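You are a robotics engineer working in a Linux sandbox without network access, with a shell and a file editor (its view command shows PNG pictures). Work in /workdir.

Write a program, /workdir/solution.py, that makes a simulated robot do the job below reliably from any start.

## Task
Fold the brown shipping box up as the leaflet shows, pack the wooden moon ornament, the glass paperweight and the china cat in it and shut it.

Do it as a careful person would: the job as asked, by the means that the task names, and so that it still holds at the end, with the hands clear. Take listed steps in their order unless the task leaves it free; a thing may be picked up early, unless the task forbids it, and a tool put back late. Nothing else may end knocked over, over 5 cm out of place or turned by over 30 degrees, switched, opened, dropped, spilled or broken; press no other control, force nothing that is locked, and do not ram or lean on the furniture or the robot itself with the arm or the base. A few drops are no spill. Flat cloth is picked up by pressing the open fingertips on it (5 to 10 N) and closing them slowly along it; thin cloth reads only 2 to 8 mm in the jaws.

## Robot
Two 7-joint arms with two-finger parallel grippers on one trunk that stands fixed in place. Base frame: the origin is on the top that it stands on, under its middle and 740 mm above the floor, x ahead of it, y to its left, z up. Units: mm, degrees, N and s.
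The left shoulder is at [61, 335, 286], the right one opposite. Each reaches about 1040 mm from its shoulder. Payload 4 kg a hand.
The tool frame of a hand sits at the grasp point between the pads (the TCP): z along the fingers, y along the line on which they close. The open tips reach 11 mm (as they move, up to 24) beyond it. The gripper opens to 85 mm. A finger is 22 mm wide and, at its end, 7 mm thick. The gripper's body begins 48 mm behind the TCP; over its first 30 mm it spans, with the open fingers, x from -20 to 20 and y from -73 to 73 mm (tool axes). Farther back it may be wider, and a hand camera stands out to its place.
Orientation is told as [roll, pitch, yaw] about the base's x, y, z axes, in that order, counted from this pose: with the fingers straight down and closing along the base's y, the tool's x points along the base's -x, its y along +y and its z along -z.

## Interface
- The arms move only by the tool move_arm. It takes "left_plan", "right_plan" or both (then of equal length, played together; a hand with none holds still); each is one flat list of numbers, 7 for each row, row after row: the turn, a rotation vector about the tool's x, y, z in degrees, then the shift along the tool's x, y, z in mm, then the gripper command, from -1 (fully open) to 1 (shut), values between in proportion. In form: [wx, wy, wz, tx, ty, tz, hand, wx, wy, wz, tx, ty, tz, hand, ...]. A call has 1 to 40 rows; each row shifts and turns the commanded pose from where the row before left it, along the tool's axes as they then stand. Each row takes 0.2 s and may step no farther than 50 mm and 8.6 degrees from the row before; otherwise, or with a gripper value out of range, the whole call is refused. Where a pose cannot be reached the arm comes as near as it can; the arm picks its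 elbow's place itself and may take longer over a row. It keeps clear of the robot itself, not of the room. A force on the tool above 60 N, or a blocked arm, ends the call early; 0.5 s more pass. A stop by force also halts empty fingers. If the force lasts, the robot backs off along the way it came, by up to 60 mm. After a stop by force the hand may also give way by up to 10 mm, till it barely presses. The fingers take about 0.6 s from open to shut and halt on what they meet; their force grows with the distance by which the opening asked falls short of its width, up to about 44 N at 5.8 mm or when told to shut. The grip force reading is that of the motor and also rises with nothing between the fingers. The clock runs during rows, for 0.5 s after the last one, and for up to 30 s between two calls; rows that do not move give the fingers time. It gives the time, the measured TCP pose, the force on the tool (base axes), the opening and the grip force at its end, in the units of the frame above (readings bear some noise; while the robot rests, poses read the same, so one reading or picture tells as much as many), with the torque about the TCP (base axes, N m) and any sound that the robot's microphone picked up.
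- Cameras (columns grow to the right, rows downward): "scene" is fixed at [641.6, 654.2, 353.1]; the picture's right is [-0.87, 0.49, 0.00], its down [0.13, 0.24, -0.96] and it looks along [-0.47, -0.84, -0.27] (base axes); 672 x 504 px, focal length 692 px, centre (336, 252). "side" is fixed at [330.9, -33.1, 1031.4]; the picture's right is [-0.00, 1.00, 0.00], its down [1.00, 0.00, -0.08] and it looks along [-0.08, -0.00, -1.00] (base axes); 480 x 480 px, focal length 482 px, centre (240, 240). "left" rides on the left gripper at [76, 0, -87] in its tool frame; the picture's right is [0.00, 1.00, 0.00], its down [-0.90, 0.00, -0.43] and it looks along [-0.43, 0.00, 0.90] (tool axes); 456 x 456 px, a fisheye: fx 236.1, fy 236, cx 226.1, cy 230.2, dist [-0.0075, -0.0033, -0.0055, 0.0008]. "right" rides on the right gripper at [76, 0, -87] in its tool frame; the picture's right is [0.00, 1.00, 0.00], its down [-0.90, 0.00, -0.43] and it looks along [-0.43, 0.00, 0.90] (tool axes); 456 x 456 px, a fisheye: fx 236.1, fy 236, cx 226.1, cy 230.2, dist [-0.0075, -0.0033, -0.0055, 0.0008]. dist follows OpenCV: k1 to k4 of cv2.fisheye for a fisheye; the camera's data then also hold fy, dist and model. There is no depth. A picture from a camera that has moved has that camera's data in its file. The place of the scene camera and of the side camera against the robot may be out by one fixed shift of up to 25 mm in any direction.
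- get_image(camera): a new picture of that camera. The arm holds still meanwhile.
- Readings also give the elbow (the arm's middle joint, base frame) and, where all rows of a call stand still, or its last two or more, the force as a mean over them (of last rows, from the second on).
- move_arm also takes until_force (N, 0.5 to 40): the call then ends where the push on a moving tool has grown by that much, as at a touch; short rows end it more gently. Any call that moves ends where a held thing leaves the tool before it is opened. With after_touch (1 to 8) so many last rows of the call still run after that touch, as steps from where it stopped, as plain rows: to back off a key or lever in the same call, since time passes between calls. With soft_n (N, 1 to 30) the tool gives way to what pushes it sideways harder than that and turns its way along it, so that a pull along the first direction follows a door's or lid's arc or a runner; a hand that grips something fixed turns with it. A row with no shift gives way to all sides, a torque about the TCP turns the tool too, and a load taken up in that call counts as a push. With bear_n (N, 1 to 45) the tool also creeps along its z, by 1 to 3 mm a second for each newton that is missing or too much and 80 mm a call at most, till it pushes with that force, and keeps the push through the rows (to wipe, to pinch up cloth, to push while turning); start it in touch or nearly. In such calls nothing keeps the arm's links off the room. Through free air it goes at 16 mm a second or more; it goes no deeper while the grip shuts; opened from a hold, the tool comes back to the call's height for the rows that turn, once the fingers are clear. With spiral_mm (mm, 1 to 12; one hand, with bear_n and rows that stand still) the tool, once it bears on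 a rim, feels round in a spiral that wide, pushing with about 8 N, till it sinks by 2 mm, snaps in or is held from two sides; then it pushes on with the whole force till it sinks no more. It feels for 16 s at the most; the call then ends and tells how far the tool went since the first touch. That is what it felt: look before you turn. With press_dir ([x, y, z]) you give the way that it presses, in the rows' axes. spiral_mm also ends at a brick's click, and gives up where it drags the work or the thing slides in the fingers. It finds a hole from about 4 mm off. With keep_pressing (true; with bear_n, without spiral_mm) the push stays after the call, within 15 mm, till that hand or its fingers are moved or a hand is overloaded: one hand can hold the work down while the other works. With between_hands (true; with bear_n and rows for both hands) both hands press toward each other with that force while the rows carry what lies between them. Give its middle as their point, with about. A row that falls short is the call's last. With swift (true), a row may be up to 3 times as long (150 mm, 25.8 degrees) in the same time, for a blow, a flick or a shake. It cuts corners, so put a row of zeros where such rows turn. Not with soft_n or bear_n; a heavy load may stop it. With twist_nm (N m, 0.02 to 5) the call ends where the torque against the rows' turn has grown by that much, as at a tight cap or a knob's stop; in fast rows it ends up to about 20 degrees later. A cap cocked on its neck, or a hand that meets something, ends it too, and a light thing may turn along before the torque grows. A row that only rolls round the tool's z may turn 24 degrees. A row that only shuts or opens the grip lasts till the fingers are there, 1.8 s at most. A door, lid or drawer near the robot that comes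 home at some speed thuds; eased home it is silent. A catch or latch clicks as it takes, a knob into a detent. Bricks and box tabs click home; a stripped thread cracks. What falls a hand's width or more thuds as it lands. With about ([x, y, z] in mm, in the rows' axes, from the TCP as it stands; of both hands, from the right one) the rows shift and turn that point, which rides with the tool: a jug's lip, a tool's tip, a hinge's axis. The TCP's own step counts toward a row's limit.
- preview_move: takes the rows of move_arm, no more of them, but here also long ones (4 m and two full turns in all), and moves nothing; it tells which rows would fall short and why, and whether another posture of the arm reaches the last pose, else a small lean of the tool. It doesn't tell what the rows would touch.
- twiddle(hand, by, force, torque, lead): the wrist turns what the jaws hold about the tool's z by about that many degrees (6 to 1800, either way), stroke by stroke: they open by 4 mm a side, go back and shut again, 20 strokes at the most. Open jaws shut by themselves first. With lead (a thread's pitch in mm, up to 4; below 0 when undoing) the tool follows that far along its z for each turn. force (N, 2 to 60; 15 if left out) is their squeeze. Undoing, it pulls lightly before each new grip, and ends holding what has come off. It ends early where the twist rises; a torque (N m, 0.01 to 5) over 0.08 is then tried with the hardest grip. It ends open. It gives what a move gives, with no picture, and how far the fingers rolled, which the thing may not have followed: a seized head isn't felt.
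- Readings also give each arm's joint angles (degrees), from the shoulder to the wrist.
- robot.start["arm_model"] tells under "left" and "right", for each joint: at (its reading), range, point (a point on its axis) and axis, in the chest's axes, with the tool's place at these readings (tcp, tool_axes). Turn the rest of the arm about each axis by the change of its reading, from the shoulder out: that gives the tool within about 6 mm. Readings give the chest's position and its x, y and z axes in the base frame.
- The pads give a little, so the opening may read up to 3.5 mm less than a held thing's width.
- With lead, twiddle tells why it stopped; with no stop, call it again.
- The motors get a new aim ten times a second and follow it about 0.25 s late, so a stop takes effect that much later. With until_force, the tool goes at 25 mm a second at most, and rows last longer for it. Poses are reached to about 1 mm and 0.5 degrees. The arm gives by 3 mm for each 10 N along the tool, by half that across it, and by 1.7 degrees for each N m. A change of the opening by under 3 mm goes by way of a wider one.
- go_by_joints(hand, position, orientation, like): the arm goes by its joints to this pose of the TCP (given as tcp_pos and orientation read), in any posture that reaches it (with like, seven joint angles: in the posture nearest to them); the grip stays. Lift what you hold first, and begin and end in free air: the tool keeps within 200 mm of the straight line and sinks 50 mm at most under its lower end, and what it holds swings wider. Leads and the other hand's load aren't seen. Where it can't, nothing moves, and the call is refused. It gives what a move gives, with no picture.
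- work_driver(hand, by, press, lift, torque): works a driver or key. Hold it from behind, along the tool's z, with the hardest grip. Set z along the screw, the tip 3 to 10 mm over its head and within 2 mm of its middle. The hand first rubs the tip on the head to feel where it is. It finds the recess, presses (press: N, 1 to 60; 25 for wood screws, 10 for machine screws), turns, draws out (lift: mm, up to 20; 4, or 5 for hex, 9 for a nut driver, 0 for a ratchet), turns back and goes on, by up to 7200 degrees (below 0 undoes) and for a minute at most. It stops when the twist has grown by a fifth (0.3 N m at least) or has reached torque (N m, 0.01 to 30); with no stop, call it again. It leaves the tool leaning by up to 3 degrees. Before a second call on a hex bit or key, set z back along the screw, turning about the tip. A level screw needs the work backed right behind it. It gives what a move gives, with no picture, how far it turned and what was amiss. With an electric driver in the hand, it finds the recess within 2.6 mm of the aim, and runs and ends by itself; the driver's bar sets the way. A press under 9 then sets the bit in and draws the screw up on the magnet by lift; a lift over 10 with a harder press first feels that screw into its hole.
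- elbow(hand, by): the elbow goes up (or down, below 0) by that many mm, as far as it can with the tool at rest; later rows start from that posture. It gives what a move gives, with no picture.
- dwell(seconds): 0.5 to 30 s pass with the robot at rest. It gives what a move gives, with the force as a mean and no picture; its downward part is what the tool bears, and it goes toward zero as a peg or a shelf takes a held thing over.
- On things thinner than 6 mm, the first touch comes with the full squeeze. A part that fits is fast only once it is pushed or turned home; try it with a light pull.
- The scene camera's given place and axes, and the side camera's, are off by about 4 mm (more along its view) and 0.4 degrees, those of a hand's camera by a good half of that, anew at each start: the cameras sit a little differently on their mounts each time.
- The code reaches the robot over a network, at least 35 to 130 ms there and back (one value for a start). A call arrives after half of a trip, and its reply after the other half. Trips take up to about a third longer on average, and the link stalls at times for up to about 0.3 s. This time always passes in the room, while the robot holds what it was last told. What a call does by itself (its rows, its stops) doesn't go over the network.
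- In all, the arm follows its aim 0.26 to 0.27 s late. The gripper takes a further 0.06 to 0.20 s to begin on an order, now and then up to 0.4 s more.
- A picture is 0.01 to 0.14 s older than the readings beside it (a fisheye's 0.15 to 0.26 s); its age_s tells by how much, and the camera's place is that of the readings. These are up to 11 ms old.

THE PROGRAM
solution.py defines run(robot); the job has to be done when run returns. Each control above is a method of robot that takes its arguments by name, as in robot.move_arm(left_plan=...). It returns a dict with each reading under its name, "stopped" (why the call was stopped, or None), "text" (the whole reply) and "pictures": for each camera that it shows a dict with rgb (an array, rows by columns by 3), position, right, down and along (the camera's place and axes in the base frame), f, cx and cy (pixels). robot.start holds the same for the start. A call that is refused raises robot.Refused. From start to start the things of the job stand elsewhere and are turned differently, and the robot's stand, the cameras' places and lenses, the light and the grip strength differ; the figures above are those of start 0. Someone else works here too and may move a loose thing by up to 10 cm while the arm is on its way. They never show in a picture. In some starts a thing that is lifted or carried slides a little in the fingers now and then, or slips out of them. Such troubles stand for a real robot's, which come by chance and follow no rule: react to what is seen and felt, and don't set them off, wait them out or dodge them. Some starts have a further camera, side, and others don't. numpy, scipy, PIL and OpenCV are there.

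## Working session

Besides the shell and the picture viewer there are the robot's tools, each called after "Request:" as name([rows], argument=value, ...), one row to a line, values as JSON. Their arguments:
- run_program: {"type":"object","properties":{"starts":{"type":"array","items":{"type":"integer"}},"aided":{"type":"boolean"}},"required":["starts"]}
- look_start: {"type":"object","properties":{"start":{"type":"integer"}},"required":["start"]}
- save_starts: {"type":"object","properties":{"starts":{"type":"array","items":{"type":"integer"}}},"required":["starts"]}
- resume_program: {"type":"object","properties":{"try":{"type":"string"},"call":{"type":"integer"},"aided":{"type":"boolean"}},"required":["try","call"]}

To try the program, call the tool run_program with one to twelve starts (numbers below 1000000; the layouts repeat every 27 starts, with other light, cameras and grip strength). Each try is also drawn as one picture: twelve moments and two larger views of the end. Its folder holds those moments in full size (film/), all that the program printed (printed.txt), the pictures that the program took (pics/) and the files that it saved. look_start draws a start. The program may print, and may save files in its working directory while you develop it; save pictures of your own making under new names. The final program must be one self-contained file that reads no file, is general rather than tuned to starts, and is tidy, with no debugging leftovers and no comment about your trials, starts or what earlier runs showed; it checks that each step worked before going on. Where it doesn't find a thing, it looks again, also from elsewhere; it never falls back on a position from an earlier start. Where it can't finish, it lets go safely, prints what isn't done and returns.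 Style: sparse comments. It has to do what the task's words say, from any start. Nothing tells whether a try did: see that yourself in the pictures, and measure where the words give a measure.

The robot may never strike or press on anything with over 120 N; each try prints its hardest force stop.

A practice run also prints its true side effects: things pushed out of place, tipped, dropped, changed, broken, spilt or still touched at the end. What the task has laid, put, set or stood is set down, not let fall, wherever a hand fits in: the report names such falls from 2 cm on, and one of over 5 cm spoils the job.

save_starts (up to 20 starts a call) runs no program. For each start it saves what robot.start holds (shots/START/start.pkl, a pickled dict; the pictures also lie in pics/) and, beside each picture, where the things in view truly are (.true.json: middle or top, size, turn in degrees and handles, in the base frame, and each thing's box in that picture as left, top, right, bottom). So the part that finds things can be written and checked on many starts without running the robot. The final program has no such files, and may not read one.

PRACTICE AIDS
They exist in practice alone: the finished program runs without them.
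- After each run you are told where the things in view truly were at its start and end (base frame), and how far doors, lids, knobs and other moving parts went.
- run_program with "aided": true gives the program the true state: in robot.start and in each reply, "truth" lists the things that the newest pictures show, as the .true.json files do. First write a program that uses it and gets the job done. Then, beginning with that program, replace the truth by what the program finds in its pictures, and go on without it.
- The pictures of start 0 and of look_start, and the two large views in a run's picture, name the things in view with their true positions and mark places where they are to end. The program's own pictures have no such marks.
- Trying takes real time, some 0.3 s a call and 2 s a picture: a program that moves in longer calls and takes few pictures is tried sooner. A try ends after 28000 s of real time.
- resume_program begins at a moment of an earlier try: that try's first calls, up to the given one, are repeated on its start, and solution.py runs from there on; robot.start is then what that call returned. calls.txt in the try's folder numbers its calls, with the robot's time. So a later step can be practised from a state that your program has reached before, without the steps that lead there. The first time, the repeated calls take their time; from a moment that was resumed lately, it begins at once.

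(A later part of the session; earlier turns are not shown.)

Request:
run_program(starts=[154,143,158,138,155,145,137,156,152,140,147,135], aided=true)

```text
start 154: the program ran to its end; ended at 1407 s after 890 calls; force stops 0; side effects: none; picture: runs/083_start154/film.png
truly, at the start (base frame, mm): brown shipping box middle [107.0, -170.0, 2.0], turned 167.0 degrees; wooden moon ornament middle [119.0, -602.0, 14.0], turned 57.0 degrees; brown shipping box inside top [107.0, -172.0, 3.0], turned 167.0 degrees; glass paperweight middle [28.0, -689.0, 16.0], turned -34.0 degrees; china cat middle [231.0, -551.0, 14.0], turned -31.0 degrees; wide tower middle [195.0, -820.0, 47.0], turned -90.0 degrees; model tree middle [115.0, -820.0, 22.0], turned -90.0 degrees; tall tower middle [275.0, -895.0, 39.0], turned -90.0 degrees; short tower middle [195.0, -895.0, 28.0], turned -90.0 degrees; large dome middle [115.0, -895.0, 30.0], turned -90.0 degrees; large dome middle [115.0, -970.0, 30.0], turned -90.0 degrees; small dome middle [35.0, -895.0, 26.0], turned -90.0 degrees; leaflet middle [403.0, -212.0, 133.0], turned -93.0 degrees; small dome middle [35.0, -970.0, 26.0], turned -90.0 degrees; leaflet middle [474.0, -960.0, 133.0], turned -90.0 degrees; brown shipping box left front ear middle [248.0, -97.0, 2.0], turned to -0.0 degrees (shut 90.0, open 0.0)
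truly, at the end (base frame, mm): brown shipping box middle [341.0, 181.0, 2.0], turned 55.0 degrees; brown shipping box inside top [340.0, 182.0, 3.0], turned 55.0 degrees; glass paperweight middle [389.0, 218.0, 19.0], turned 154.0 degrees; china cat middle [318.0, 203.0, 17.0], turned -130.0 degrees; leaflet middle [403.0, -212.0, 133.0], turned -93.0 degrees; brown shipping box lid middle [337.0, 183.0, 44.0], turned to 91.6 degrees (shut 90.0, open 0.0); brown shipping box wall top middle [401.0, 138.0, 47.0], turned to 86.6 degrees (shut 90.0, open 0.0); brown shipping box left lid wing middle [284.0, 104.0, 27.0], turned to 87.5 degrees (shut 90.0, open 0.0); brown shipping box inner wall middle [398.0, 140.0, 25.0], turned to 92.5 degrees (shut 90.0, open 0.0); brown shipping box lid flap middle [393.0, 144.0, 23.0], turned to 99.0 degrees (shut 90.0, open 0.0); brown shipping box back wall middle [279.0, 225.0, 24.0], turned to 90.5 degrees (shut 90.0, open 0.0); brown shipping box left side middle [284.0, 100.0, 24.0], turned to 89.3 degrees (shut 90.0, open 0.0); brown shipping box front wall middle [404.0, 136.0, 24.0], turned to 89.3 degrees (shut 90.0, open 0.0); brown shipping box left back ear middle [239.0, 163.0, 24.0], turned to 90.0 degrees (shut 90.0, open 0.0); brown shipping box left front ear middle [360.0, 80.0, 24.0], turned to 89.6 degrees (shut 90.0, open 0.0); brown shipping box right lid wing middle [394.0, 260.0, 27.0], turned to 87.5 degrees (shut 90.0, open 0.0)
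truly, parts that move: brown shipping box left front ear turns from 90 (shut) to 0 (open) degrees: -0 at the start, -54.1 to 152.1 on the way, 89.6 at the end; brown shipping box left lid wing turns from 90 (shut) to 0 (open) degrees: 0 at the start, 0 to 92.7 on the way, 87.5 at the end; brown shipping box left back ear turns from 90 (shut) to 0 (open) degrees: 0 at the start, -54.1 to 158 on the way, 90 at the end; brown shipping box lid turns from 90 (shut) to 0 (open) degrees: 0 at the start, -0.8 to 91.6 on the way, 91.6 at the end; brown shipping box lid flap turns from 90 (shut) to 0 (open) degrees: 0 at the start, 0 to 171.2 on the way, 99 at the end; brown shipping box left side turns from 90 (shut) to 0 (open) degrees: 0 at the start, 0 to 153.2 on the way, 89.3 at the end; brown shipping box back wall turns from 90 (shut) to 0 (open) degrees: -0 at the start, -0.3 to 90.6 on the way, 90.5 at the end; brown shipping box front wall turns from 90 (shut) to 0 (open) degrees: -0 at the start, -0.1 to 90.7 on the way, 89.3 at the end
While raising the front: the hand felt nothing where it should have.
While raising the front: the hand felt nothing where it should have.
The box is folded, packed and shut.

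start 143: the program ran to its end; ended at 1590 s after 931 calls; force stops 0; side effects: none; picture: runs/083_start143/film.png
truly, at the start (base frame, mm): brown shipping box middle [30.0, 165.0, 2.0], turned 175.0 degrees; wooden moon ornament middle [168.0, -156.0, 14.0], turned -3.0 degrees; brown shipping box inside top [30.0, 163.0, 3.0], turned 175.0 degrees; glass paperweight middle [27.0, -187.0, 16.0], turned 34.0 degrees; china cat middle [242.0, -130.0, 14.0], turned -100.0 degrees; leaflet middle [376.0, 149.0, 133.0], turned -100.0 degrees; brown shipping box left side middle [151.0, 154.0, 2.0], turned to 0.0 degrees (shut 90.0, open 0.0); brown shipping box left front ear middle [160.0, 255.0, 2.0], turned to -0.0 degrees (shut 90.0, open 0.0); brown shipping box left back ear middle [142.0, 56.0, 2.0], turned to 0.0 degrees (shut 90.0, open 0.0); brown shipping box left lid wing middle [123.0, -41.0, 2.0], turned to 0.0 degrees (shut 90.0, open 0.0)
truly, at the end (base frame, mm): brown shipping box middle [213.0, -180.0, 2.0], turned 126.0 degrees; wooden moon ornament middle [259.0, -216.0, 17.0], turned -54.0 degrees; brown shipping box inside top [212.0, -181.0, 3.0], turned 126.0 degrees; glass paperweight middle [193.0, -125.0, 19.0], turned -67.0 degrees; china cat middle [186.0, -199.0, 17.0], turned -159.0 degrees; leaflet middle [376.0, 149.0, 133.0], turned -100.0 degrees; brown shipping box wall top middle [273.0, -137.0, 47.0], turned to 82.5 degrees (shut 90.0, open 0.0); brown shipping box left front ear middle [314.0, -194.0, 24.0], turned to 89.6 degrees (shut 90.0, open 0.0); brown shipping box lid middle [209.0, -183.0, 43.0], turned to 92.5 degrees (shut 90.0, open 0.0); brown shipping box inner wall middle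 [270.0, -139.0, 25.0], turned to 96.5 degrees (shut 90.0, open 0.0); brown shipping box front wall middle [275.0, -135.0, 24.0], turned to 89.4 degrees (shut 90.0, open 0.0); brown shipping box lid flap middle [263.0, -144.0, 23.0], turned to 101.1 degrees (shut 90.0, open 0.0); brown shipping box left lid wing middle [267.0, -259.0, 26.0], turned to 87.7 degrees (shut 90.0, open 0.0); brown shipping box left side middle [271.0, -260.0, 24.0], turned to 90.4 degrees (shut 90.0, open 0.0); brown shipping box right front ear middle [231.0, -80.0, 24.0], turned to 89.6 degrees (shut 90.0, open 0.0); brown shipping box left back ear middle [197.0, -282.0, 24.0], turned to 89.6 degrees (shut 90.0, open 0.0)
truly, parts that move: brown shipping box left side turns from 90 (shut) to 0 (open) degrees: 0 at the start, 0 to 153.8 on the way, 90.4 at the end; brown shipping box left front ear turns from 90 (shut) to 0 (open) degrees: -0 at the start, -56.1 to 167.1 on the way, 89.6 at the end; brown shipping box left back ear turns from 90 (shut) to 0 (open) degrees: 0 at the start, -56.1 to 151.8 on the way, 89.6 at the end; brown shipping box left lid wing turns from 90 (shut) to 0 (open) degrees: 0 at the start, 0 to 110.2 on the way, 87.7 at the end; brown shipping box lid flap turns from 90 (shut) to 0 (open) degrees: 0 at the start, 0 to 171.5 on the way, 101.1 at the end; brown shipping box lid turns from 90 (shut) to 0 (open) degrees: 0 at the start, -0.7 to 92.5 on the way, 92.5 at the end; brown shipping box back wall turns from 90 (shut) to 0 (open) degrees: -0 at the start, -0.3 to 90.1 on the way, 90 at the end; brown shipping box right lid wing turns from 90 (shut) to 0 (open) degrees: 0 at the start, 0 to 93.8 on the way, 87.6 at the end
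Looking again, as a pose was out of reach.
The box is folded, packed and shut.

start 158: the program ran to its end; ended at 1659 s after 948 calls; force stops 0; side effects: none; picture: runs/083_start158/film.png
truly, at the start (base frame, mm): brown shipping box middle [10.0, 166.0, 2.0], turned -173.0 degrees; wooden moon ornament middle [216.0, -253.0, 14.0], turned -92.0 degrees; brown shipping box inside top [10.0, 164.0, 3.0], turned -173.0 degrees; glass paperweight middle [237.0, -141.0, 16.0], turned 67.0 degrees; china cat middle [77.0, -180.0, 14.0], turned 15.0 degrees; leaflet middle [359.0, 133.0, 133.0], turned -87.0 degrees; leaflet middle [424.0, -610.0, 133.0], turned -90.0 degrees; brown shipping box left back ear middle [142.0, 82.0, 2.0], turned to 0.0 degrees (shut 90.0, open 0.0); brown shipping box left side middle [131.0, 180.0, 2.0], turned to 0.0 degrees (shut 90.0, open 0.0); brown shipping box left lid wing middle [144.0, -16.0, 2.0], turned to 0.0 degrees (shut 90.0, open 0.0)
truly, at the end (base frame, mm): brown shipping box middle [210.0, -183.0, 2.0], turned 126.0 degrees; wooden moon ornament middle [256.0, -218.0, 17.0], turned -55.0 degrees; brown shipping box inside top [209.0, -184.0, 3.0], turned 126.0 degrees; glass paperweight middle [191.0, -129.0, 19.0], turned -119.0 degrees; china cat middle [187.0, -198.0, 17.0], turned -63.0 degrees; leaflet middle [359.0, 133.0, 133.0], turned -87.0 degrees; brown shipping box wall top middle [270.0, -140.0, 47.0], turned to 82.0 degrees (shut 90.0, open 0.0); brown shipping box left front ear middle [311.0, -198.0, 24.0], turned to 89.6 degrees (shut 90.0, open 0.0); brown shipping box lid middle [207.0, -186.0, 44.0], turned to 91.7 degrees (shut 90.0, open 0.0); brown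 shipping box inner wall middle [267.0, -143.0, 25.0], turned to 97.0 degrees (shut 90.0, open 0.0); brown shipping box front wall middle [273.0, -138.0, 24.0], turned to 89.4 degrees (shut 90.0, open 0.0); brown shipping box lid flap middle [262.0, -146.0, 23.0], turned to 98.0 degrees (shut 90.0, open 0.0); brown shipping box left lid wing middle [264.0, -262.0, 27.0], turned to 87.6 degrees (shut 90.0, open 0.0); brown shipping box left side middle [268.0, -264.0, 24.0], turned to 89.8 degrees (shut 90.0, open 0.0); brown shipping box right front ear middle [229.0, -83.0, 24.0], turned to 89.6 degrees (shut 90.0, open 0.0); brown shipping box left back ear middle [194.0, -286.0, 24.0], turned to 90.1 degrees (shut 90.0, open 0.0)
truly, parts that move: brown shipping box left back ear turns from 90 (shut) to 0 (open) degrees: 0 at the start, -50.9 to 147.7 on the way, 90.1 at the end; brown shipping box left side turns from 90 (shut) to 0 (open) degrees: 0 at the start, 0 to 152.3 on the way, 89.8 at the end; brown shipping box left lid wing turns from 90 (shut) to 0 (open) degrees: 0 at the start, 0 to 109.7 on the way, 87.6 at the end; brown shipping box left front ear turns from 90 (shut) to 0 (open) degrees: -0 at the start, -50.9 to 152.1 on the way, 89.6 at the end; brown shipping box lid flap turns from 90 (shut) to 0 (open) degrees: 0 at the start, 0 to 171.9 on the way, 98 at the end; brown shipping box lid turns from 90 (shut) to 0 (open) degrees: 0 at the start, -0.7 to 91.7 on the way, 91.7 at the end; brown shipping box right lid wing turns from 90 (shut) to 0 (open) degrees: 0 at the start, 0 to 94.3 on the way, 87.6 at the end; brown shipping box back wall turns from 90 (shut) to 0 (open) degrees: -0 at the start, -0.2 to 90.6 on the way, 90.6 at the end
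While packing the china cat: stopped in row 8 (left hand): the held thing left the tool; the commanded pose is now the measured one.
The box is folded, packed and shut.

start 138: the program ran to its end; ended at 1245 s after 738 calls; force stops 0; side effects: none; picture: runs/083_start138/film.png
truly, at the start (base frame, mm): brown shipping box middle [109.0, 180.0, 2.0], turned -179.0 degrees; wooden moon ornament middle [28.0, -228.0, 14.0], turned -98.0 degrees; brown shipping box inside top [109.0, 178.0, 3.0], turned -179.0 degrees; glass paperweight middle [127.0, -206.0, 16.0], turned -61.0 degrees; china cat middle [162.0, -316.0, 14.0], turned 48.0 degrees; leaflet middle [432.0, 49.0, 133.0], turned -78.0 degrees; leaflet middle [474.0, -660.0, 133.0], turned -90.0 degrees; brown shipping box left lid wing middle [223.0, -15.0, 2.0], turned to 0.0 degrees (shut 90.0, open 0.0); brown shipping box left back ear middle [231.0, 83.0, 2.0], turned to 0.0 degrees (shut 90.0, open 0.0); brown shipping box left side middle [230.0, 181.0, 2.0], turned to 0.0 degrees (shut 90.0, open 0.0); tall tower middle [275.0, -595.0, 39.0], turned -90.0 degrees; brown shipping box lid middle [111.0, -13.0, 2.0], turned to 0.0 degrees (shut 90.0, open 0.0); brown shipping box back wall middle [110.0, 81.0, 2.0], turned to -0.0 degrees (shut 90.0, open 0.0); brown shipping box lid flap middle [112.0, -103.0, 2.0], turned to 0.0 degrees (shut 90.0, open 0.0); wide tower middle [195.0, -520.0, 47.0], turned -90.0 degrees; brown shipping box left front ear middle [229.0, 283.0, 2.0], turned to -0.0 degrees (shut 90.0, open 0.0)
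truly, at the end (base frame, mm): brown shipping box middle [257.0, 429.0, 2.0], turned 100.0 degrees; wooden moon ornament middle [283.0, 374.0, 17.0], turned -80.0 degrees; brown shipping box inside top [256.0, 428.0, 3.0], turned 100.0 degrees; glass paperweight middle [262.0, 488.0, 19.0], turned -14.0 degrees; leaflet middle [432.0, 49.0, 133.0], turned -78.0 degrees; brown shipping box left side middle [275.0, 331.0, 24.0], turned to 89.5 degrees (shut 90.0, open 0.0); brown shipping box left lid wing middle [272.0, 335.0, 26.0], turned to 87.6 degrees (shut 90.0, open 0.0); brown shipping box left front ear middle [342.0, 372.0, 24.0], turned to 89.6 degrees (shut 90.0, open 0.0); brown shipping box left back ear middle [199.0, 343.0, 24.0], turned to 91.2 degrees (shut 90.0, open 0.0); brown shipping box wall top middle [330.0, 442.0, 47.0], turned to 80.4 degrees (shut 90.0, open 0.0); brown shipping box lid middle [253.0, 428.0, 43.0], turned to 92.2 degrees (shut 90.0, open 0.0); brown shipping box inner wall middle [326.0, 441.0, 26.0], turned to 98.6 degrees (shut 90.0, open 0.0); brown shipping box front wall middle [333.0, 442.0, 24.0], turned to 89.4 degrees (shut 90.0, open 0.0); brown shipping box lid flap middle [320.0, 440.0, 22.0], turned to 96.9 degrees (shut 90.0, open 0.0); brown shipping box back wall middle [182.0, 415.0, 24.0], turned to 90.5 degrees (shut 90.0, open 0.0)
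truly, parts that move: brown shipping box left lid wing turns from 90 (shut) to 0 (open) degrees: 0 at the start, 0 to 96.1 on the way, 87.6 at the end; brown shipping box left back ear turns from 90 (shut) to 0 (open) degrees: 0 at the start, -46.2 to 155.2 on the way, 91.2 at the end; brown shipping box left side turns from 90 (shut) to 0 (open) degrees: 0 at the start, 0 to 151 on the way, 89.5 at the end; brown shipping box lid turns from 90 (shut) to 0 (open) degrees: 0 at the start, -1 to 92.2 on the way, 92.2 at the end; brown shipping box back wall turns from 90 (shut) to 0 (open) degrees: -0 at the start, -0.4 to 90.6 on the way, 90.5 at the end; brown shipping box lid flap turns from 90 (shut) to 0 (open) degrees: 0 at the start, -0.1 to 168.4 on the way, 96.9 at the end; brown shipping box left front ear turns from 90 (shut) to 0 (open) degrees: -0 at the start, -46.3 to 147.2 on the way, 89.6 at the end; brown shipping box front wall turns from 90 (shut) to 0 (open) degrees: -0 at the start, -0 to 90.7 on the way, 89.4 at the end
The box is folded, packed and shut.

start 155: the program ran to its end; ended at 1559 s after 912 calls; force stops 1, the hardest at 60 N; side effects: none; picture: runs/083_start155/film.png
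truly, at the start (base frame, mm): brown shipping box middle [57.0, 163.0, 2.0], turned -176.0 degrees; wooden moon ornament middle [94.0, -236.0, 14.0], turned 22.0 degrees; brown shipping box inside top [57.0, 162.0, 3.0], turned -176.0 degrees; glass paperweight middle [225.0, -214.0, 16.0], turned -108.0 degrees; china cat middle [1.0, -201.0, 14.0], turned 54.0 degrees; leaflet middle [432.0, 99.0, 133.0], turned -80.0 degrees; leaflet middle [474.0, -660.0, 133.0], turned -90.0 degrees; brown shipping box left lid wing middle [181.0, -26.0, 2.0], turned to 0.0 degrees (shut 90.0, open 0.0); tall tower middle [275.0, -595.0, 39.0], turned -90.0 degrees; brown shipping box left back ear middle [185.0, 72.0, 2.0], turned to 0.0 degrees (shut 90.0, open 0.0); wide tower middle [195.0, -520.0, 47.0], turned -90.0 degrees; brown shipping box left side middle [179.0, 171.0, 2.0], turned to 0.0 degrees (shut 90.0, open 0.0); short tower middle [195.0, -595.0, 28.0], turned -90.0 degrees; brown shipping box lid middle [69.0, -30.0, 2.0], turned to 0.0 degrees (shut 90.0, open 0.0); brown shipping box lid flap middle [75.0, -119.0, 2.0], turned to 0.0 degrees (shut 90.0, open 0.0); brown shipping box back wall middle [63.0, 64.0, 2.0], turned to -0.0 degrees (shut 90.0, open 0.0)
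truly, at the end (base frame, mm): brown shipping box middle [223.0, -135.0, 2.0], turned -46.0 degrees; wooden moon ornament middle [177.0, -107.0, 17.0], turned -46.0 degrees; brown shipping box inside top [224.0, -134.0, 3.0], turned -46.0 degrees; glass paperweight middle [250.0, -186.0, 19.0], turned 9.0 degrees; china cat middle [248.0, -111.0, 17.0], turned -133.0 degrees; leaflet middle [432.0, 99.0, 133.0], turned -80.0 degrees; brown shipping box lid middle [226.0, -132.0, 43.0], turned to 92.1 degrees (shut 90.0, open 0.0); brown shipping box right lid wing middle [291.0, -202.0, 26.0], turned to 87.6 degrees (shut 90.0, open 0.0); brown shipping box right back ear middle [327.0, -137.0, 24.0], turned to 90.0 degrees (shut 90.0, open 0.0); brown shipping box right side middle [292.0, -206.0, 24.0], turned to 89.5 degrees (shut 90.0, open 0.0); brown shipping box back wall middle [278.0, -82.0, 24.0], turned to 90.5 degrees (shut 90.0, open 0.0); brown shipping box wall top middle [170.0, -186.0, 47.0], turned to 88.3 degrees (shut 90.0, open 0.0); brown shipping box right front ear middle [219.0, -237.0, 24.0], turned to 89.6 degrees (shut 90.0, open 0.0); brown shipping box inner wall middle [173.0, -183.0, 25.0], turned to 90.8 degrees (shut 90.0, open 0.0); brown shipping box lid flap middle [177.0, -179.0, 22.0], turned to 98.0 degrees (shut 90.0, open 0.0); brown shipping box front wall middle [167.0, -188.0, 24.0], turned to 89.3 degrees (shut 90.0, open 0.0)
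truly, parts that move: brown shipping box left lid wing turns from 90 (shut) to 0 (open) degrees: 0 at the start, 0 to 94.8 on the way, 87.6 at the end; brown shipping box left back ear turns from 90 (shut) to 0 (open) degrees: 0 at the start, -46.2 to 152.3 on the way, 90 at the end; brown shipping box left side turns from 90 (shut) to 0 (open) degrees: 0 at the start, 0 to 151 on the way, 89.4 at the end; brown shipping box lid turns from 90 (shut) to 0 (open) degrees: 0 at the start, -0.9 to 92.1 on the way, 92.1 at the end; brown shipping box lid flap turns from 90 (shut) to 0 (open) degrees: 0 at the start, 0 to 169.9 on the way, 98 at the end; brown shipping box back wall turns from 90 (shut) to 0 (open) degrees: -0 at the start, -0.4 to 90.6 on the way, 90.5 at the end; brown shipping box left front ear turns from 90 (shut) to 0 (open) degrees: -0 at the start, -46.3 to 151.8 on the way, 89.6 at the end; brown shipping box right side turns from 90 (shut) to 0 (open) degrees: 0 at the start, 0 to 158.3 on the way, 89.5 at the end
While folding the right side up: stopped in row 7 (right hand): the force on the tool passed its limit at 60 N (the readings are from after the stop); the commanded pose is now the measured one.
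The box is folded, packed and shut.

start 145: the program ran to its end; ended at 1375 s after 830 calls; force stops 0; side effects: none; picture: runs/083_start145/film.png
truly, at the start (base frame, mm): brown shipping box middle [60.0, -170.0, 2.0], turned -166.0 degrees; wooden moon ornament middle [203.0, -507.0, 14.0], turned 47.0 degrees; brown shipping box inside top [60.0, -171.0, 3.0], turned -166.0 degrees; glass paperweight middle [90.0, -595.0, 16.0], turned 66.0 degrees; china cat middle [-12.0, -582.0, 14.0], turned 134.0 degrees; leaflet middle [389.0, -129.0, 133.0], turned -77.0 degrees; brown shipping box left side middle [178.0, -141.0, 2.0], turned to 0.0 degrees (shut 90.0, open 0.0); brown shipping box left front ear middle [154.0, -42.0, 2.0], turned to -0.0 degrees (shut 90.0, open 0.0); brown shipping box left back ear middle [201.0, -237.0, 2.0], turned to 0.0 degrees (shut 90.0, open 0.0); brown shipping box left lid wing middle [215.0, -334.0, 2.0], turned to 0.0 degrees (shut 90.0, open 0.0); brown shipping box front wall middle [36.0, -73.0, 2.0], turned to -0.0 degrees (shut 90.0, open 0.0); brown shipping box wall top middle [30.0, -48.0, 2.0], turned to -0.0 degrees (shut 90.0, open 0.0); brown shipping box inner wall middle [24.0, -23.0, 2.0], turned to 0.0 degrees (shut 90.0, open 0.0); brown shipping box lid flap middle [127.0, -444.0, 2.0], turned to 0.0 degrees (shut 90.0, open 0.0); brown shipping box back wall middle [84.0, -266.0, 2.0], turned to -0.0 degrees (shut 90.0, open 0.0)
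truly, at the end (base frame, mm): brown shipping box middle [258.0, 239.0, 2.0], turned -168.0 degrees; wooden moon ornament middle [310.0, 266.0, 17.0], turned -168.0 degrees; brown shipping box inside top [259.0, 237.0, 3.0], turned -168.0 degrees; glass paperweight middle [203.0, 243.0, 19.0], turned 78.0 degrees; china cat middle [266.0, 211.0, 17.0], turned 0.0 degrees; leaflet middle [389.0, -129.0, 133.0], turned -77.0 degrees; brown shipping box lid middle [259.0, 234.0, 43.0], turned to 92.3 degrees (shut 90.0, open 0.0); brown shipping box left back ear middle [345.0, 182.0, 24.0], turned to 89.9 degrees (shut 90.0, open 0.0); brown shipping box back wall middle [274.0, 164.0, 24.0], turned to 90.5 degrees (shut 90.0, open 0.0); brown shipping box left lid wing middle [352.0, 255.0, 26.0], turned to 87.6 degrees (shut 90.0, open 0.0); brown shipping box left side middle [355.0, 259.0, 24.0], turned to 89.8 degrees (shut 90.0, open 0.0); brown shipping box wall top middle [243.0, 311.0, 46.0], turned to 94.5 degrees (shut 90.0, open 0.0); brown shipping box right back ear middle [201.0, 152.0, 24.0], turned to 89.9 degrees (shut 90.0, open 0.0); brown shipping box left front ear middle [312.0, 325.0, 24.0], turned to 89.6 degrees (shut 90.0, open 0.0); brown shipping box lid flap middle [245.0, 300.0, 22.0], turned to 97.8 degrees (shut 90.0, open 0.0); brown shipping box inner wall middle [244.0, 307.0, 24.0], turned to 84.6 degrees (shut 90.0, open 0.0)
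truly, parts that move: brown shipping box left side turns from 90 (shut) to 0 (open) degrees: 0 at the start, 0 to 152.5 on the way, 89.8 at the end; brown shipping box left front ear turns from 90 (shut) to 0 (open) degrees: -0 at the start, -51.7 to 154.3 on the way, 89.6 at the end; brown shipping box left back ear turns from 90 (shut) to 0 (open) degrees: 0 at the start, -51.7 to 152.2 on the way, 89.9 at the end; brown shipping box left lid wing turns from 90 (shut) to 0 (open) degrees: 0 at the start, 0 to 107.3 on the way, 87.6 at the end; brown shipping box front wall turns from 90 (shut) to 0 (open) degrees: -0 at the start, -0 to 90.8 on the way, 89.4 at the end; brown shipping box wall top turns from 90 (shut) to 0 (open) degrees: -0 at the start, -0 to 97 on the way, 94.5 at the end; brown shipping box inner wall turns from 90 (shut) to 0 (open) degrees: 0 at the start, 0 to 108.6 on the way, 84.6 at the end; brown shipping box lid flap turns from 90 (shut) to 0 (open) degrees: 0 at the start, 0 to 171.3 on the way, 97.8 at the end
The box is folded, packed and shut.

start 137: the program ran to its end; ended at 1294 s after 821 calls; force stops 0; side effects: none; picture: runs/083_start137/film.png
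truly, at the start (base frame, mm): brown shipping box middle [85.0, 160.0, 2.0], turned -9.0 degrees; wooden moon ornament middle [144.0, 540.0, 14.0], turned 73.0 degrees; brown shipping box inside top [85.0, 161.0, 3.0], turned -9.0 degrees; glass paperweight middle [3.0, 535.0, 16.0], turned -38.0 degrees; china cat middle [76.0, 652.0, 14.0], turned -77.0 degrees; brown shipping box right front ear middle [189.0, 40.0, 2.0], turned to -0.0 degrees (shut 90.0, open 0.0); brown shipping box right side middle [205.0, 141.0, 2.0], turned to 0.0 degrees (shut 90.0, open 0.0); brown shipping box right back ear middle [221.0, 238.0, 2.0], turned to 0.0 degrees (shut 90.0, open 0.0); brown shipping box front wall middle [70.0, 62.0, 2.0], turned to -0.0 degrees (shut 90.0, open 0.0); brown shipping box wall top middle [66.0, 36.0, 2.0], turned to -0.0 degrees (shut 90.0, open 0.0); brown shipping box inner wall middle [62.0, 11.0, 2.0], turned to 0.0 degrees (shut 90.0, open 0.0); brown shipping box right lid wing middle [226.0, 336.0, 2.0], turned to 0.0 degrees (shut 90.0, open 0.0); brown shipping box lid flap middle [130.0, 439.0, 2.0], turned to 0.0 degrees (shut 90.0, open 0.0)
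truly, at the end (base frame, mm): brown shipping box middle [176.0, 150.0, 2.0], turned 50.0 degrees; wooden moon ornament middle [153.0, 96.0, 17.0], turned 50.0 degrees; brown shipping box inside top [175.0, 151.0, 3.0], turned 50.0 degrees; china cat middle [155.0, 167.0, 17.0], turned -141.0 degrees; brown shipping box wall top middle [233.0, 103.0, 47.0], turned to 89.4 degrees (shut 90.0, open 0.0); brown shipping box right front ear middle [278.0, 158.0, 24.0], turned to 89.6 degrees (shut 90.0, open 0.0); brown shipping box right lid wing middle [235.0, 225.0, 27.0], turned to 87.6 degrees (shut 90.0, open 0.0); brown shipping box right side middle [239.0, 226.0, 24.0], turned to 89.9 degrees (shut 90.0, open 0.0); brown shipping box lid middle [172.0, 153.0, 44.0], turned to 92.5 degrees (shut 90.0, open 0.0); brown shipping box front wall middle [236.0, 101.0, 24.0], turned to 89.3 degrees (shut 90.0, open 0.0); brown shipping box inner wall middle [230.0, 106.0, 25.0], turned to 89.7 degrees (shut 90.0, open 0.0); brown shipping box lid flap middle [225.0, 110.0, 23.0], turned to 97.7 degrees (shut 90.0, open 0.0); brown shipping box right back ear middle [167.0, 253.0, 24.0], turned to 89.5 degrees (shut 90.0, open 0.0); brown shipping box left front ear middle [188.0, 49.0, 24.0], turned to 89.6 degrees (shut 90.0, open 0.0); brown shipping box back wall middle [117.0, 199.0, 24.0], turned to 89.7 degrees (shut 90.0, open 0.0); brown shipping box left lid wing middle [113.0, 78.0, 27.0], turned to 87.6 degrees (shut 90.0, open 0.0)
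truly, parts that move: brown shipping box right front ear turns from 90 (shut) to 0 (open) degrees: -0 at the start, -59.6 to 150.9 on the way, 89.6 at the end; brown shipping box right side turns from 90 (shut) to 0 (open) degrees: 0 at the start, 0 to 154.8 on the way, 89.9 at the end; brown shipping box right back ear turns from 90 (shut) to 0 (open) degrees: 0 at the start, -59.5 to 156.9 on the way, 89.5 at the end; brown shipping box front wall turns from 90 (shut) to 0 (open) degrees: -0 at the start, -0.1 to 90.8 on the way, 89.3 at the end; brown shipping box wall top turns from 90 (shut) to 0 (open) degrees: -0 at the start, -0.4 to 97.3 on the way, 89.4 at the end; brown shipping box inner wall turns from 90 (shut) to 0 (open) degrees: 0 at the start, 0 to 109.5 on the way, 89.7 at the end; brown shipping box right lid wing turns from 90 (shut) to 0 (open) degrees: 0 at the start, 0 to 100.7 on the way, 87.6 at the end; brown shipping box lid flap turns from 90 (shut) to 0 (open) degrees: 0 at the start, -0.1 to 172 on the way, 97.7 at the end
While packing the glass paperweight: it was moved.
The box is folded, packed and shut.

start 156: the program ran to its end; ended at 1034 s after 647 calls; force stops 0; side effects: none; picture: runs/083_start156/film.png
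truly, at the start (base frame, mm): brown shipping box middle [199.0, 119.0, 2.0], turned -34.0 degrees; wooden moon ornament middle [104.0, 557.0, 14.0], turned 116.0 degrees; brown shipping box inside top [200.0, 121.0, 3.0], turned -34.0 degrees; glass paperweight middle [249.0, 530.0, 16.0], turned -83.0 degrees; china cat middle [314.0, 630.0, 14.0], turned 141.0 degrees; brown shipping box right side middle [300.0, 52.0, 2.0], turned to 0.0 degrees (shut 90.0, open 0.0); brown shipping box right back ear middle [355.0, 134.0, 2.0], turned to 0.0 degrees (shut 90.0, open 0.0); brown shipping box right front ear middle [244.0, -33.0, 2.0], turned to -0.0 degrees (shut 90.0, open 0.0); brown shipping box right lid wing middle [400.0, 221.0, 2.0], turned to 0.0 degrees (shut 90.0, open 0.0); brown shipping box back wall middle [254.0, 202.0, 2.0], turned to -0.0 degrees (shut 90.0, open 0.0); brown shipping box front wall middle [144.0, 37.0, 2.0], turned to -0.0 degrees (shut 90.0, open 0.0); brown shipping box wall top middle [130.0, 15.0, 2.0], turned to -0.0 degrees (shut 90.0, open 0.0); brown shipping box lid middle [306.0, 280.0, 2.0], turned to -0.0 degrees (shut 90.0, open 0.0); brown shipping box inner wall middle [116.0, -6.0, 2.0], turned to 0.0 degrees (shut 90.0, open 0.0); brown shipping box lid flap middle [355.0, 355.0, 2.0], turned to 0.0 degrees (shut 90.0, open 0.0); brown shipping box left side middle [98.0, 187.0, 2.0], turned to 0.0 degrees (shut 90.0, open 0.0)
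truly, at the end (base frame, mm): brown shipping box middle [293.0, 210.0, 2.0], turned 171.0 degrees; wooden moon ornament middle [350.0, 220.0, 17.0], turned -8.0 degrees; brown shipping box inside top [293.0, 209.0, 3.0], turned 171.0 degrees; glass paperweight middle [238.0, 232.0, 19.0], turned -82.0 degrees; china cat middle [287.0, 180.0, 17.0], turned 159.0 degrees; brown shipping box lid middle [293.0, 206.0, 43.0], turned to 92.3 degrees (shut 90.0, open 0.0); brown shipping box wall top middle [304.0, 283.0, 46.0], turned to 93.0 degrees (shut 90.0, open 0.0); brown shipping box left back ear middle [355.0, 127.0, 24.0], turned to 90.0 degrees (shut 90.0, open 0.0); brown shipping box left lid wing middle [387.0, 194.0, 26.0], turned to 87.6 degrees (shut 90.0, open 0.0); brown shipping box back wall middle [282.0, 135.0, 24.0], turned to 90.5 degrees (shut 90.0, open 0.0); brown shipping box left side middle [391.0, 196.0, 24.0], turned to 89.6 degrees (shut 90.0, open 0.0); brown shipping box left front ear middle [374.0, 273.0, 24.0], turned to 89.6 degrees (shut 90.0, open 0.0); brown shipping box inner wall middle [304.0, 279.0, 24.0], turned to 86.0 degrees (shut 90.0, open 0.0); brown shipping box lid flap middle [303.0, 273.0, 22.0], turned to 97.6 degrees (shut 90.0, open 0.0); brown shipping box front wall middle [305.0, 286.0, 24.0], turned to 89.4 degrees (shut 90.0, open 0.0); brown shipping box right back ear middle [210.0, 149.0, 24.0], turned to 90.0 degrees (shut 90.0, open 0.0)
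truly, parts that move: brown shipping box right side turns from 90 (shut) to 0 (open) degrees: 0 at the start, 0 to 152.5 on the way, 89.5 at the end; brown shipping box right back ear turns from 90 (shut) to 0 (open) degrees: 0 at the start, -51.7 to 151.4 on the way, 90 at the end; brown shipping box right front ear turns from 90 (shut) to 0 (open) degrees: -0 at the start, -51.8 to 150.5 on the way, 89.6 at the end; brown shipping box right lid wing turns from 90 (shut) to 0 (open) degrees: 0 at the start, 0 to 96.6 on the way, 87.6 at the end; brown shipping box back wall turns from 90 (shut) to 0 (open) degrees: -0 at the start, -0.3 to 90.6 on the way, 90.5 at the end; brown shipping box front wall turns from 90 (shut) to 0 (open) degrees: -0 at the start, -0.1 to 90.7 on the way, 89.4 at the end; brown shipping box wall top turns from 90 (shut) to 0 (open) degrees: -0 at the start, -0 to 97 on the way, 93 at the end; brown shipping box lid turns from 90 (shut) to 0 (open) degrees: -0 at the start, -0.8 to 92.3 on the way, 92.3 at the end
The box is folded, packed and shut.

start 152: the program ran to its end; ended at 1106 s after 655 calls; force stops 0; side effects: none; picture: runs/083_start152/film.png
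truly, at the start (base frame, mm): brown shipping box middle [184.0, 147.0, 2.0], turned -10.0 degrees; wooden moon ornament middle [158.0, 597.0, 14.0], turned -8.0 degrees; brown shipping box inside top [184.0, 149.0, 3.0], turned -10.0 degrees; glass paperweight middle [352.0, 532.0, 16.0], turned -74.0 degrees; china cat middle [261.0, 494.0, 14.0], turned 14.0 degrees; brown shipping box right front ear middle [286.0, 26.0, 2.0], turned to -0.0 degrees (shut 90.0, open 0.0); brown shipping box right side middle [304.0, 127.0, 2.0], turned to 0.0 degrees (shut 90.0, open 0.0); brown shipping box right lid wing middle [327.0, 322.0, 2.0], turned to 0.0 degrees (shut 90.0, open 0.0); brown shipping box front wall middle [167.0, 50.0, 2.0], turned to -0.0 degrees (shut 90.0, open 0.0); brown shipping box wall top middle [163.0, 24.0, 2.0], turned to -0.0 degrees (shut 90.0, open 0.0); brown shipping box inner wall middle [158.0, -1.0, 2.0], turned to 0.0 degrees (shut 90.0, open 0.0); brown shipping box lid flap middle [232.0, 426.0, 2.0], turned to 0.0 degrees (shut 90.0, open 0.0); brown shipping box right back ear middle [321.0, 224.0, 2.0], turned to 0.0 degrees (shut 90.0, open 0.0); brown shipping box lid middle [217.0, 338.0, 2.0], turned to 0.0 degrees (shut 90.0, open 0.0); brown shipping box back wall middle [201.0, 245.0, 2.0], turned to -0.0 degrees (shut 90.0, open 0.0); brown shipping box left front ear middle [47.0, 68.0, 2.0], turned to -0.0 degrees (shut 90.0, open 0.0)
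truly, at the end (base frame, mm): brown shipping box middle [266.0, 26.0, 2.0], turned 175.0 degrees; wooden moon ornament middle [322.0, 40.0, 17.0], turned 86.0 degrees; brown shipping box inside top [266.0, 24.0, 3.0], turned 175.0 degrees; glass paperweight middle [215.0, 48.0, 19.0], turned -85.0 degrees; china cat middle [260.0, -4.0, 17.0], turned -3.0 degrees; brown shipping box wall top middle [272.0, 99.0, 46.0], turned to 93.3 degrees (shut 90.0, open 0.0); brown shipping box left front ear middle [342.0, 93.0, 24.0], turned to 89.6 degrees (shut 90.0, open 0.0); brown shipping box front wall middle [272.0, 103.0, 24.0], turned to 89.4 degrees (shut 90.0, open 0.0); brown shipping box inner wall middle [272.0, 96.0, 24.0], turned to 85.8 degrees (shut 90.0, open 0.0); brown shipping box lid flap middle [271.0, 89.0, 22.0], turned to 99.4 degrees (shut 90.0, open 0.0); brown shipping box left back ear middle [333.0, -53.0, 24.0], turned to 90.0 degrees (shut 90.0, open 0.0); brown shipping box lid middle [265.0, 22.0, 43.0], turned to 92.2 degrees (shut 90.0, open 0.0); brown shipping box back wall middle [259.0, -50.0, 24.0], turned to 90.5 degrees (shut 90.0, open 0.0); brown shipping box right front ear middle [202.0, 105.0, 24.0], turned to 89.6 degrees (shut 90.0, open 0.0); brown shipping box left lid wing middle [360.0, 16.0, 26.0], turned to 87.6 degrees (shut 90.0, open 0.0); brown shipping box left side middle [364.0, 18.0, 24.0], turned to 89.8 degrees (shut 90.0, open 0.0)
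truly, parts that move: brown shipping box right front ear turns from 90 (shut) to 0 (open) degrees: -0 at the start, -57.1 to 149.4 on the way, 89.6 at the end; brown shipping box right side turns from 90 (shut) to 0 (open) degrees: 0 at the start, 0 to 154.1 on the way, 89.6 at the end; brown shipping box right lid wing turns from 90 (shut) to 0 (open) degrees: 0 at the start, 0 to 93.1 on the way, 87.6 at the end; brown shipping box front wall turns from 90 (shut) to 0 (open) degrees: -0 at the start, -0 to 90.7 on the way, 89.4 at the end; brown shipping box wall top turns from 90 (shut) to 0 (open) degrees: -0 at the start, -0.2 to 93.9 on the way, 93.3 at the end; brown shipping box inner wall turns from 90 (shut) to 0 (open) degrees: 0 at the start, 0 to 109.5 on the way, 85.8 at the end; brown shipping box lid flap turns from 90 (shut) to 0 (open) degrees: 0 at the start, 0 to 172 on the way, 99.4 at the end; brown shipping box right back ear turns from 90 (shut) to 0 (open) degrees: 0 at the start, -57 to 149.9 on the way, 90 at the end
While packing the wooden moon ornament: it was moved.
The box is folded, packed and shut.

start 140: the program ran to its end; ended at 1248 s after 763 calls; force stops 0; side effects: none; picture: runs/083_start140/film.png
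truly, at the start (base frame, mm): brown shipping box middle [116.0, -145.0, 2.0], turned -179.0 degrees; wooden moon ornament middle [244.0, -515.0, 14.0], turned -164.0 degrees; brown shipping box inside top [116.0, -147.0, 3.0], turned -179.0 degrees; glass paperweight middle [32.0, -686.0, 16.0], turned -61.0 degrees; china cat middle [43.0, -596.0, 14.0], turned -55.0 degrees; brown shipping box left front ear middle [236.0, -41.0, 2.0], turned to -0.0 degrees (shut 90.0, open 0.0); brown shipping box left side middle [238.0, -143.0, 2.0], turned to 0.0 degrees (shut 90.0, open 0.0); leaflet middle [461.0, -280.0, 133.0], turned -102.0 degrees; brown shipping box left back ear middle [239.0, -242.0, 2.0], turned to 0.0 degrees (shut 90.0, open 0.0); brown shipping box wall top middle [114.0, -20.0, 2.0], turned to -0.0 degrees (shut 90.0, open 0.0); brown shipping box front wall middle [115.0, -46.0, 2.0], turned to -0.0 degrees (shut 90.0, open 0.0); brown shipping box inner wall middle [114.0, 6.0, 2.0], turned to 0.0 degrees (shut 90.0, open 0.0); brown shipping box left lid wing middle [230.0, -339.0, 2.0], turned to 0.0 degrees (shut 90.0, open 0.0); brown shipping box back wall middle [117.0, -244.0, 2.0], turned to -0.0 degrees (shut 90.0, open 0.0); brown shipping box right front ear middle [-7.0, -45.0, 2.0], turned to -0.0 degrees (shut 90.0, open 0.0)
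truly, at the end (base frame, mm): brown shipping box middle [227.0, 166.0, 2.0], turned 177.0 degrees; wooden moon ornament middle [282.0, 180.0, 17.0], turned 87.0 degrees; brown shipping box inside top [227.0, 164.0, 3.0], turned 177.0 degrees; glass paperweight middle [172.0, 187.0, 19.0], turned -98.0 degrees; china cat middle [226.0, 137.0, 17.0], turned 173.0 degrees; leaflet middle [461.0, -280.0, 133.0], turned -102.0 degrees; brown shipping box lid middle [227.0, 161.0, 44.0], turned to 91.8 degrees (shut 90.0, open 0.0); brown shipping box left lid wing middle [322.0, 159.0, 26.0], turned to 87.6 degrees (shut 90.0, open 0.0); brown shipping box left side middle [326.0, 161.0, 24.0], turned to 89.7 degrees (shut 90.0, open 0.0); brown shipping box wall top middle [230.0, 239.0, 47.0], turned to 91.0 degrees (shut 90.0, open 0.0); brown shipping box left front ear middle [301.0, 236.0, 24.0], turned to 89.6 degrees (shut 90.0, open 0.0); brown shipping box left back ear middle [297.0, 89.0, 24.0], turned to 90.0 degrees (shut 90.0, open 0.0); brown shipping box inner wall middle [230.0, 236.0, 24.0], turned to 88.1 degrees (shut 90.0, open 0.0); brown shipping box lid flap middle [230.0, 228.0, 23.0], turned to 101.7 degrees (shut 90.0, open 0.0); brown shipping box front wall middle [231.0, 243.0, 24.0], turned to 89.3 degrees (shut 90.0, open 0.0); brown shipping box back wall middle [224.0, 90.0, 24.0], turned to 90.5 degrees (shut 90.0, open 0.0)
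truly, parts that move: brown shipping box left front ear turns from 90 (shut) to 0 (open) degrees: -0 at the start, -58.2 to 149.2 on the way, 89.6 at the end; brown shipping box left side turns from 90 (shut) to 0 (open) degrees: 0 at the start, 0 to 154.4 on the way, 89.7 at the end; brown shipping box left back ear turns from 90 (shut) to 0 (open) degrees: 0 at the start, -58.2 to 157.2 on the way, 90 at the end; brown shipping box wall top turns from 90 (shut) to 0 (open) degrees: -0 at the start, -0.3 to 97.1 on the way, 91 at the end; brown shipping box front wall turns from 90 (shut) to 0 (open) degrees: -0 at the start, -0 to 90.7 on the way, 89.3 at the end; brown shipping box inner wall turns from 90 (shut) to 0 (open) degrees: 0 at the start, 0 to 108.6 on the way, 88.1 at the end; brown shipping box left lid wing turns from 90 (shut) to 0 (open) degrees: 0 at the start, 0 to 106.9 on the way, 87.6 at the end; brown shipping box back wall turns from 90 (shut) to 0 (open) degrees: -0 at the start, -0.8 to 90.6 on the way, 90.5 at the end
The box is folded, packed and shut.

start 147: the program ran to its end; ended at 1218 s after 753 calls; force stops 0; side effects: none; picture: runs/083_start147/film.png
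truly, at the start (base frame, mm): brown shipping box middle [106.0, -154.0, 2.0], turned 179.0 degrees; wooden moon ornament middle [296.0, -585.0, 14.0], turned 103.0 degrees; brown shipping box inside top [106.0, -156.0, 3.0], turned 179.0 degrees; glass paperweight middle [135.0, -581.0, 16.0], turned -175.0 degrees; china cat middle [49.0, -558.0, 14.0], turned -64.0 degrees; leaflet middle [391.0, -297.0, 133.0], turned -94.0 degrees; brown shipping box left front ear middle [229.0, -53.0, 2.0], turned to -0.0 degrees (shut 90.0, open 0.0); brown shipping box left side middle [228.0, -155.0, 2.0], turned to 0.0 degrees (shut 90.0, open 0.0); brown shipping box wall top middle [108.0, -29.0, 2.0], turned to -0.0 degrees (shut 90.0, open 0.0); brown shipping box inner wall middle [108.0, -3.0, 2.0], turned to 0.0 degrees (shut 90.0, open 0.0); brown shipping box front wall middle [107.0, -55.0, 2.0], turned to -0.0 degrees (shut 90.0, open 0.0); brown shipping box left back ear middle [227.0, -254.0, 2.0], turned to 0.0 degrees (shut 90.0, open 0.0); brown shipping box left lid wing middle [216.0, -351.0, 2.0], turned to 0.0 degrees (shut 90.0, open 0.0); brown shipping box lid flap middle [104.0, -437.0, 2.0], turned to 0.0 degrees (shut 90.0, open 0.0); brown shipping box back wall middle [105.0, -253.0, 2.0], turned to -0.0 degrees (shut 90.0, open 0.0); brown shipping box lid middle [105.0, -347.0, 2.0], turned to 0.0 degrees (shut 90.0, open 0.0)
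truly, at the end (base frame, mm): brown shipping box middle [256.0, 41.0, 2.0], turned 20.0 degrees; brown shipping box inside top [255.0, 42.0, 3.0], turned 20.0 degrees; glass paperweight middle [310.0, 43.0, 19.0], turned 40.0 degrees; china cat middle [246.0, 67.0, 17.0], turned 105.0 degrees; leaflet middle [391.0, -297.0, 133.0], turned -94.0 degrees; brown shipping box right lid wing middle [344.0, 75.0, 28.0], turned to 87.6 degrees (shut 90.0, open 0.0); brown shipping box wall top middle [281.0, -28.0, 47.0], turned to 83.2 degrees (shut 90.0, open 0.0); brown shipping box lid middle [254.0, 45.0, 45.0], turned to 90.7 degrees (shut 90.0, open 0.0); brown shipping box right side middle [349.0, 75.0, 24.0], turned to 89.7 degrees (shut 90.0, open 0.0); brown shipping box back wall middle [229.0, 113.0, 24.0], turned to 90.5 degrees (shut 90.0, open 0.0); brown shipping box front wall middle [282.0, -31.0, 24.0], turned to 89.4 degrees (shut 90.0, open 0.0); brown shipping box inner wall middle [280.0, -25.0, 25.0], turned to 95.9 degrees (shut 90.0, open 0.0); brown shipping box lid flap middle [278.0, -20.0, 25.0], turned to 96.2 degrees (shut 90.0, open 0.0); brown shipping box left front ear middle [215.0, -52.0, 24.0], turned to 89.6 degrees (shut 90.0, open 0.0); brown shipping box right front ear middle [347.0, -4.0, 24.0], turned to 89.6 degrees (shut 90.0, open 0.0); brown shipping box left back ear middle [161.0, 84.0, 24.0], turned to 90.0 degrees (shut 90.0, open 0.0)
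truly, parts that move: brown shipping box left front ear turns from 90 (shut) to 0 (open) degrees: -0 at the start, -47.3 to 149.6 on the way, 89.6 at the end; brown shipping box left side turns from 90 (shut) to 0 (open) degrees: 0 at the start, 0 to 151.3 on the way, 89.5 at the end; brown shipping box wall top turns from 90 (shut) to 0 (open) degrees: -0 at the start, -0.2 to 95.1 on the way, 83.2 at the end; brown shipping box inner wall turns from 90 (shut) to 0 (open) degrees: 0 at the start, 0 to 110.2 on the way, 95.9 at the end; brown shipping box front wall turns from 90 (shut) to 0 (open) degrees: -0 at the start, -0 to 90.6 on the way, 89.4 at the end; brown shipping box left back ear turns from 90 (shut) to 0 (open) degrees: 0 at the start, -47.3 to 154.8 on the way, 90 at the end; brown shipping box left lid wing turns from 90 (shut) to 0 (open) degrees: 0 at the start, 0 to 98.5 on the way, 87.5 at the end; brown shipping box lid flap turns from 90 (shut) to 0 (open) degrees: 0 at the start, 0 to 172 on the way, 96.2 at the end
The box is folded, packed and shut.

start 135: the program ran to its end; ended at 1040 s after 634 calls; force stops 1, the hardest at 60 N; side effects: none; picture: runs/083_start135/film.png
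truly, at the start (base frame, mm): brown shipping box middle [255.0, -298.0, 2.0], turned 2.0 degrees; wooden moon ornament middle [191.0, 262.0, 14.0], turned -39.0 degrees; brown shipping box inside top [255.0, -297.0, 3.0], turned 2.0 degrees; glass paperweight middle [228.0, 86.0, 16.0], turned -36.0 degrees; china cat middle [321.0, 112.0, 14.0], turned 91.0 degrees; brown shipping box right back ear middle [374.0, -196.0, 2.0], turned to 0.0 degrees (shut 90.0, open 0.0); brown shipping box right side middle [377.0, -295.0, 2.0], turned to 0.0 degrees (shut 90.0, open 0.0); brown shipping box right lid wing middle [361.0, -99.0, 2.0], turned to 0.0 degrees (shut 90.0, open 0.0); brown shipping box right front ear middle [380.0, -397.0, 2.0], turned to -0.0 degrees (shut 90.0, open 0.0); brown shipping box back wall middle [252.0, -199.0, 2.0], turned to -0.0 degrees (shut 90.0, open 0.0); brown shipping box lid middle [250.0, -105.0, 2.0], turned to 0.0 degrees (shut 90.0, open 0.0); brown shipping box front wall middle [258.0, -398.0, 2.0], turned to -0.0 degrees (shut 90.0, open 0.0); brown shipping box lid flap middle [247.0, -16.0, 2.0], turned to 0.0 degrees (shut 90.0, open 0.0); brown shipping box wall top middle [259.0, -424.0, 2.0], turned to -0.0 degrees (shut 90.0, open 0.0); brown shipping box inner wall middle [260.0, -449.0, 2.0], turned to 0.0 degrees (shut 90.0, open 0.0); model tree middle [235.0, 370.0, 22.0], turned 90.0 degrees
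truly, at the end (base frame, mm): brown shipping box middle [266.0, -201.0, 2.0], turned -94.0 degrees; brown shipping box inside top [268.0, -201.0, 3.0], turned -94.0 degrees; glass paperweight middle [246.0, -255.0, 19.0], turned 12.0 degrees; china cat middle [298.0, -211.0, 17.0], turned 79.0 degrees; brown shipping box lid middle [271.0, -201.0, 43.0], turned to 92.1 degrees (shut 90.0, open 0.0); brown shipping box back wall middle [342.0, -207.0, 24.0], turned to 90.5 degrees (shut 90.0, open 0.0); brown shipping box left back ear middle [345.0, -133.0, 24.0], turned to 90.0 degrees (shut 90.0, open 0.0); brown shipping box wall top middle [193.0, -195.0, 47.0], turned to 84.2 degrees (shut 90.0, open 0.0); brown shipping box left lid wing middle [276.0, -106.0, 26.0], turned to 87.6 degrees (shut 90.0, open 0.0); brown shipping box left side middle [274.0, -102.0, 24.0], turned to 89.4 degrees (shut 90.0, open 0.0); brown shipping box right back ear middle [333.0, -280.0, 24.0], turned to 90.0 degrees (shut 90.0, open 0.0); brown shipping box inner wall middle [197.0, -196.0, 25.0], turned to 94.9 degrees (shut 90.0, open 0.0); brown shipping box lid flap middle [203.0, -196.0, 22.0], turned to 99.2 degrees (shut 90.0, open 0.0); brown shipping box left front ear middle [198.0, -125.0, 24.0], turned to 89.6 degrees (shut 90.0, open 0.0); brown shipping box right lid wing middle [261.0, -296.0, 26.0], turned to 87.6 degrees (shut 90.0, open 0.0); brown shipping box front wall middle [189.0, -195.0, 24.0], turned to 89.4 degrees (shut 90.0, open 0.0)
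truly, parts that move: brown shipping box right back ear turns from 90 (shut) to 0 (open) degrees: 0 at the start, -55.7 to 155.1 on the way, 90 at the end; brown shipping box right side turns from 90 (shut) to 0 (open) degrees: 0 at the start, 0 to 154.1 on the way, 90 at the end; brown shipping box right lid wing turns from 90 (shut) to 0 (open) degrees: 0 at the start, 0 to 105.3 on the way, 87.6 at the end; brown shipping box right front ear turns from 90 (shut) to 0 (open) degrees: -0 at the start, -55.7 to 154.6 on the way, 89.6 at the end; brown shipping box back wall turns from 90 (shut) to 0 (open) degrees: -0 at the start, -0.4 to 90.6 on the way, 90.5 at the end; brown shipping box lid turns from 90 (shut) to 0 (open) degrees: 0 at the start, -0.9 to 92.1 on the way, 92.1 at the end; brown shipping box front wall turns from 90 (shut) to 0 (open) degrees: -0 at the start, -0 to 90.7 on the way, 89.4 at the end; brown shipping box lid flap turns from 90 (shut) to 0 (open) degrees: 0 at the start, 0 to 172 on the way, 99.2 at the end
While folding the right side up: stopped in row 6 (right hand): the force on the tool passed its limit at 60 N (the readings are from after the stop); the commanded pose is now the measured one.
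The box is folded, packed and shut.
```

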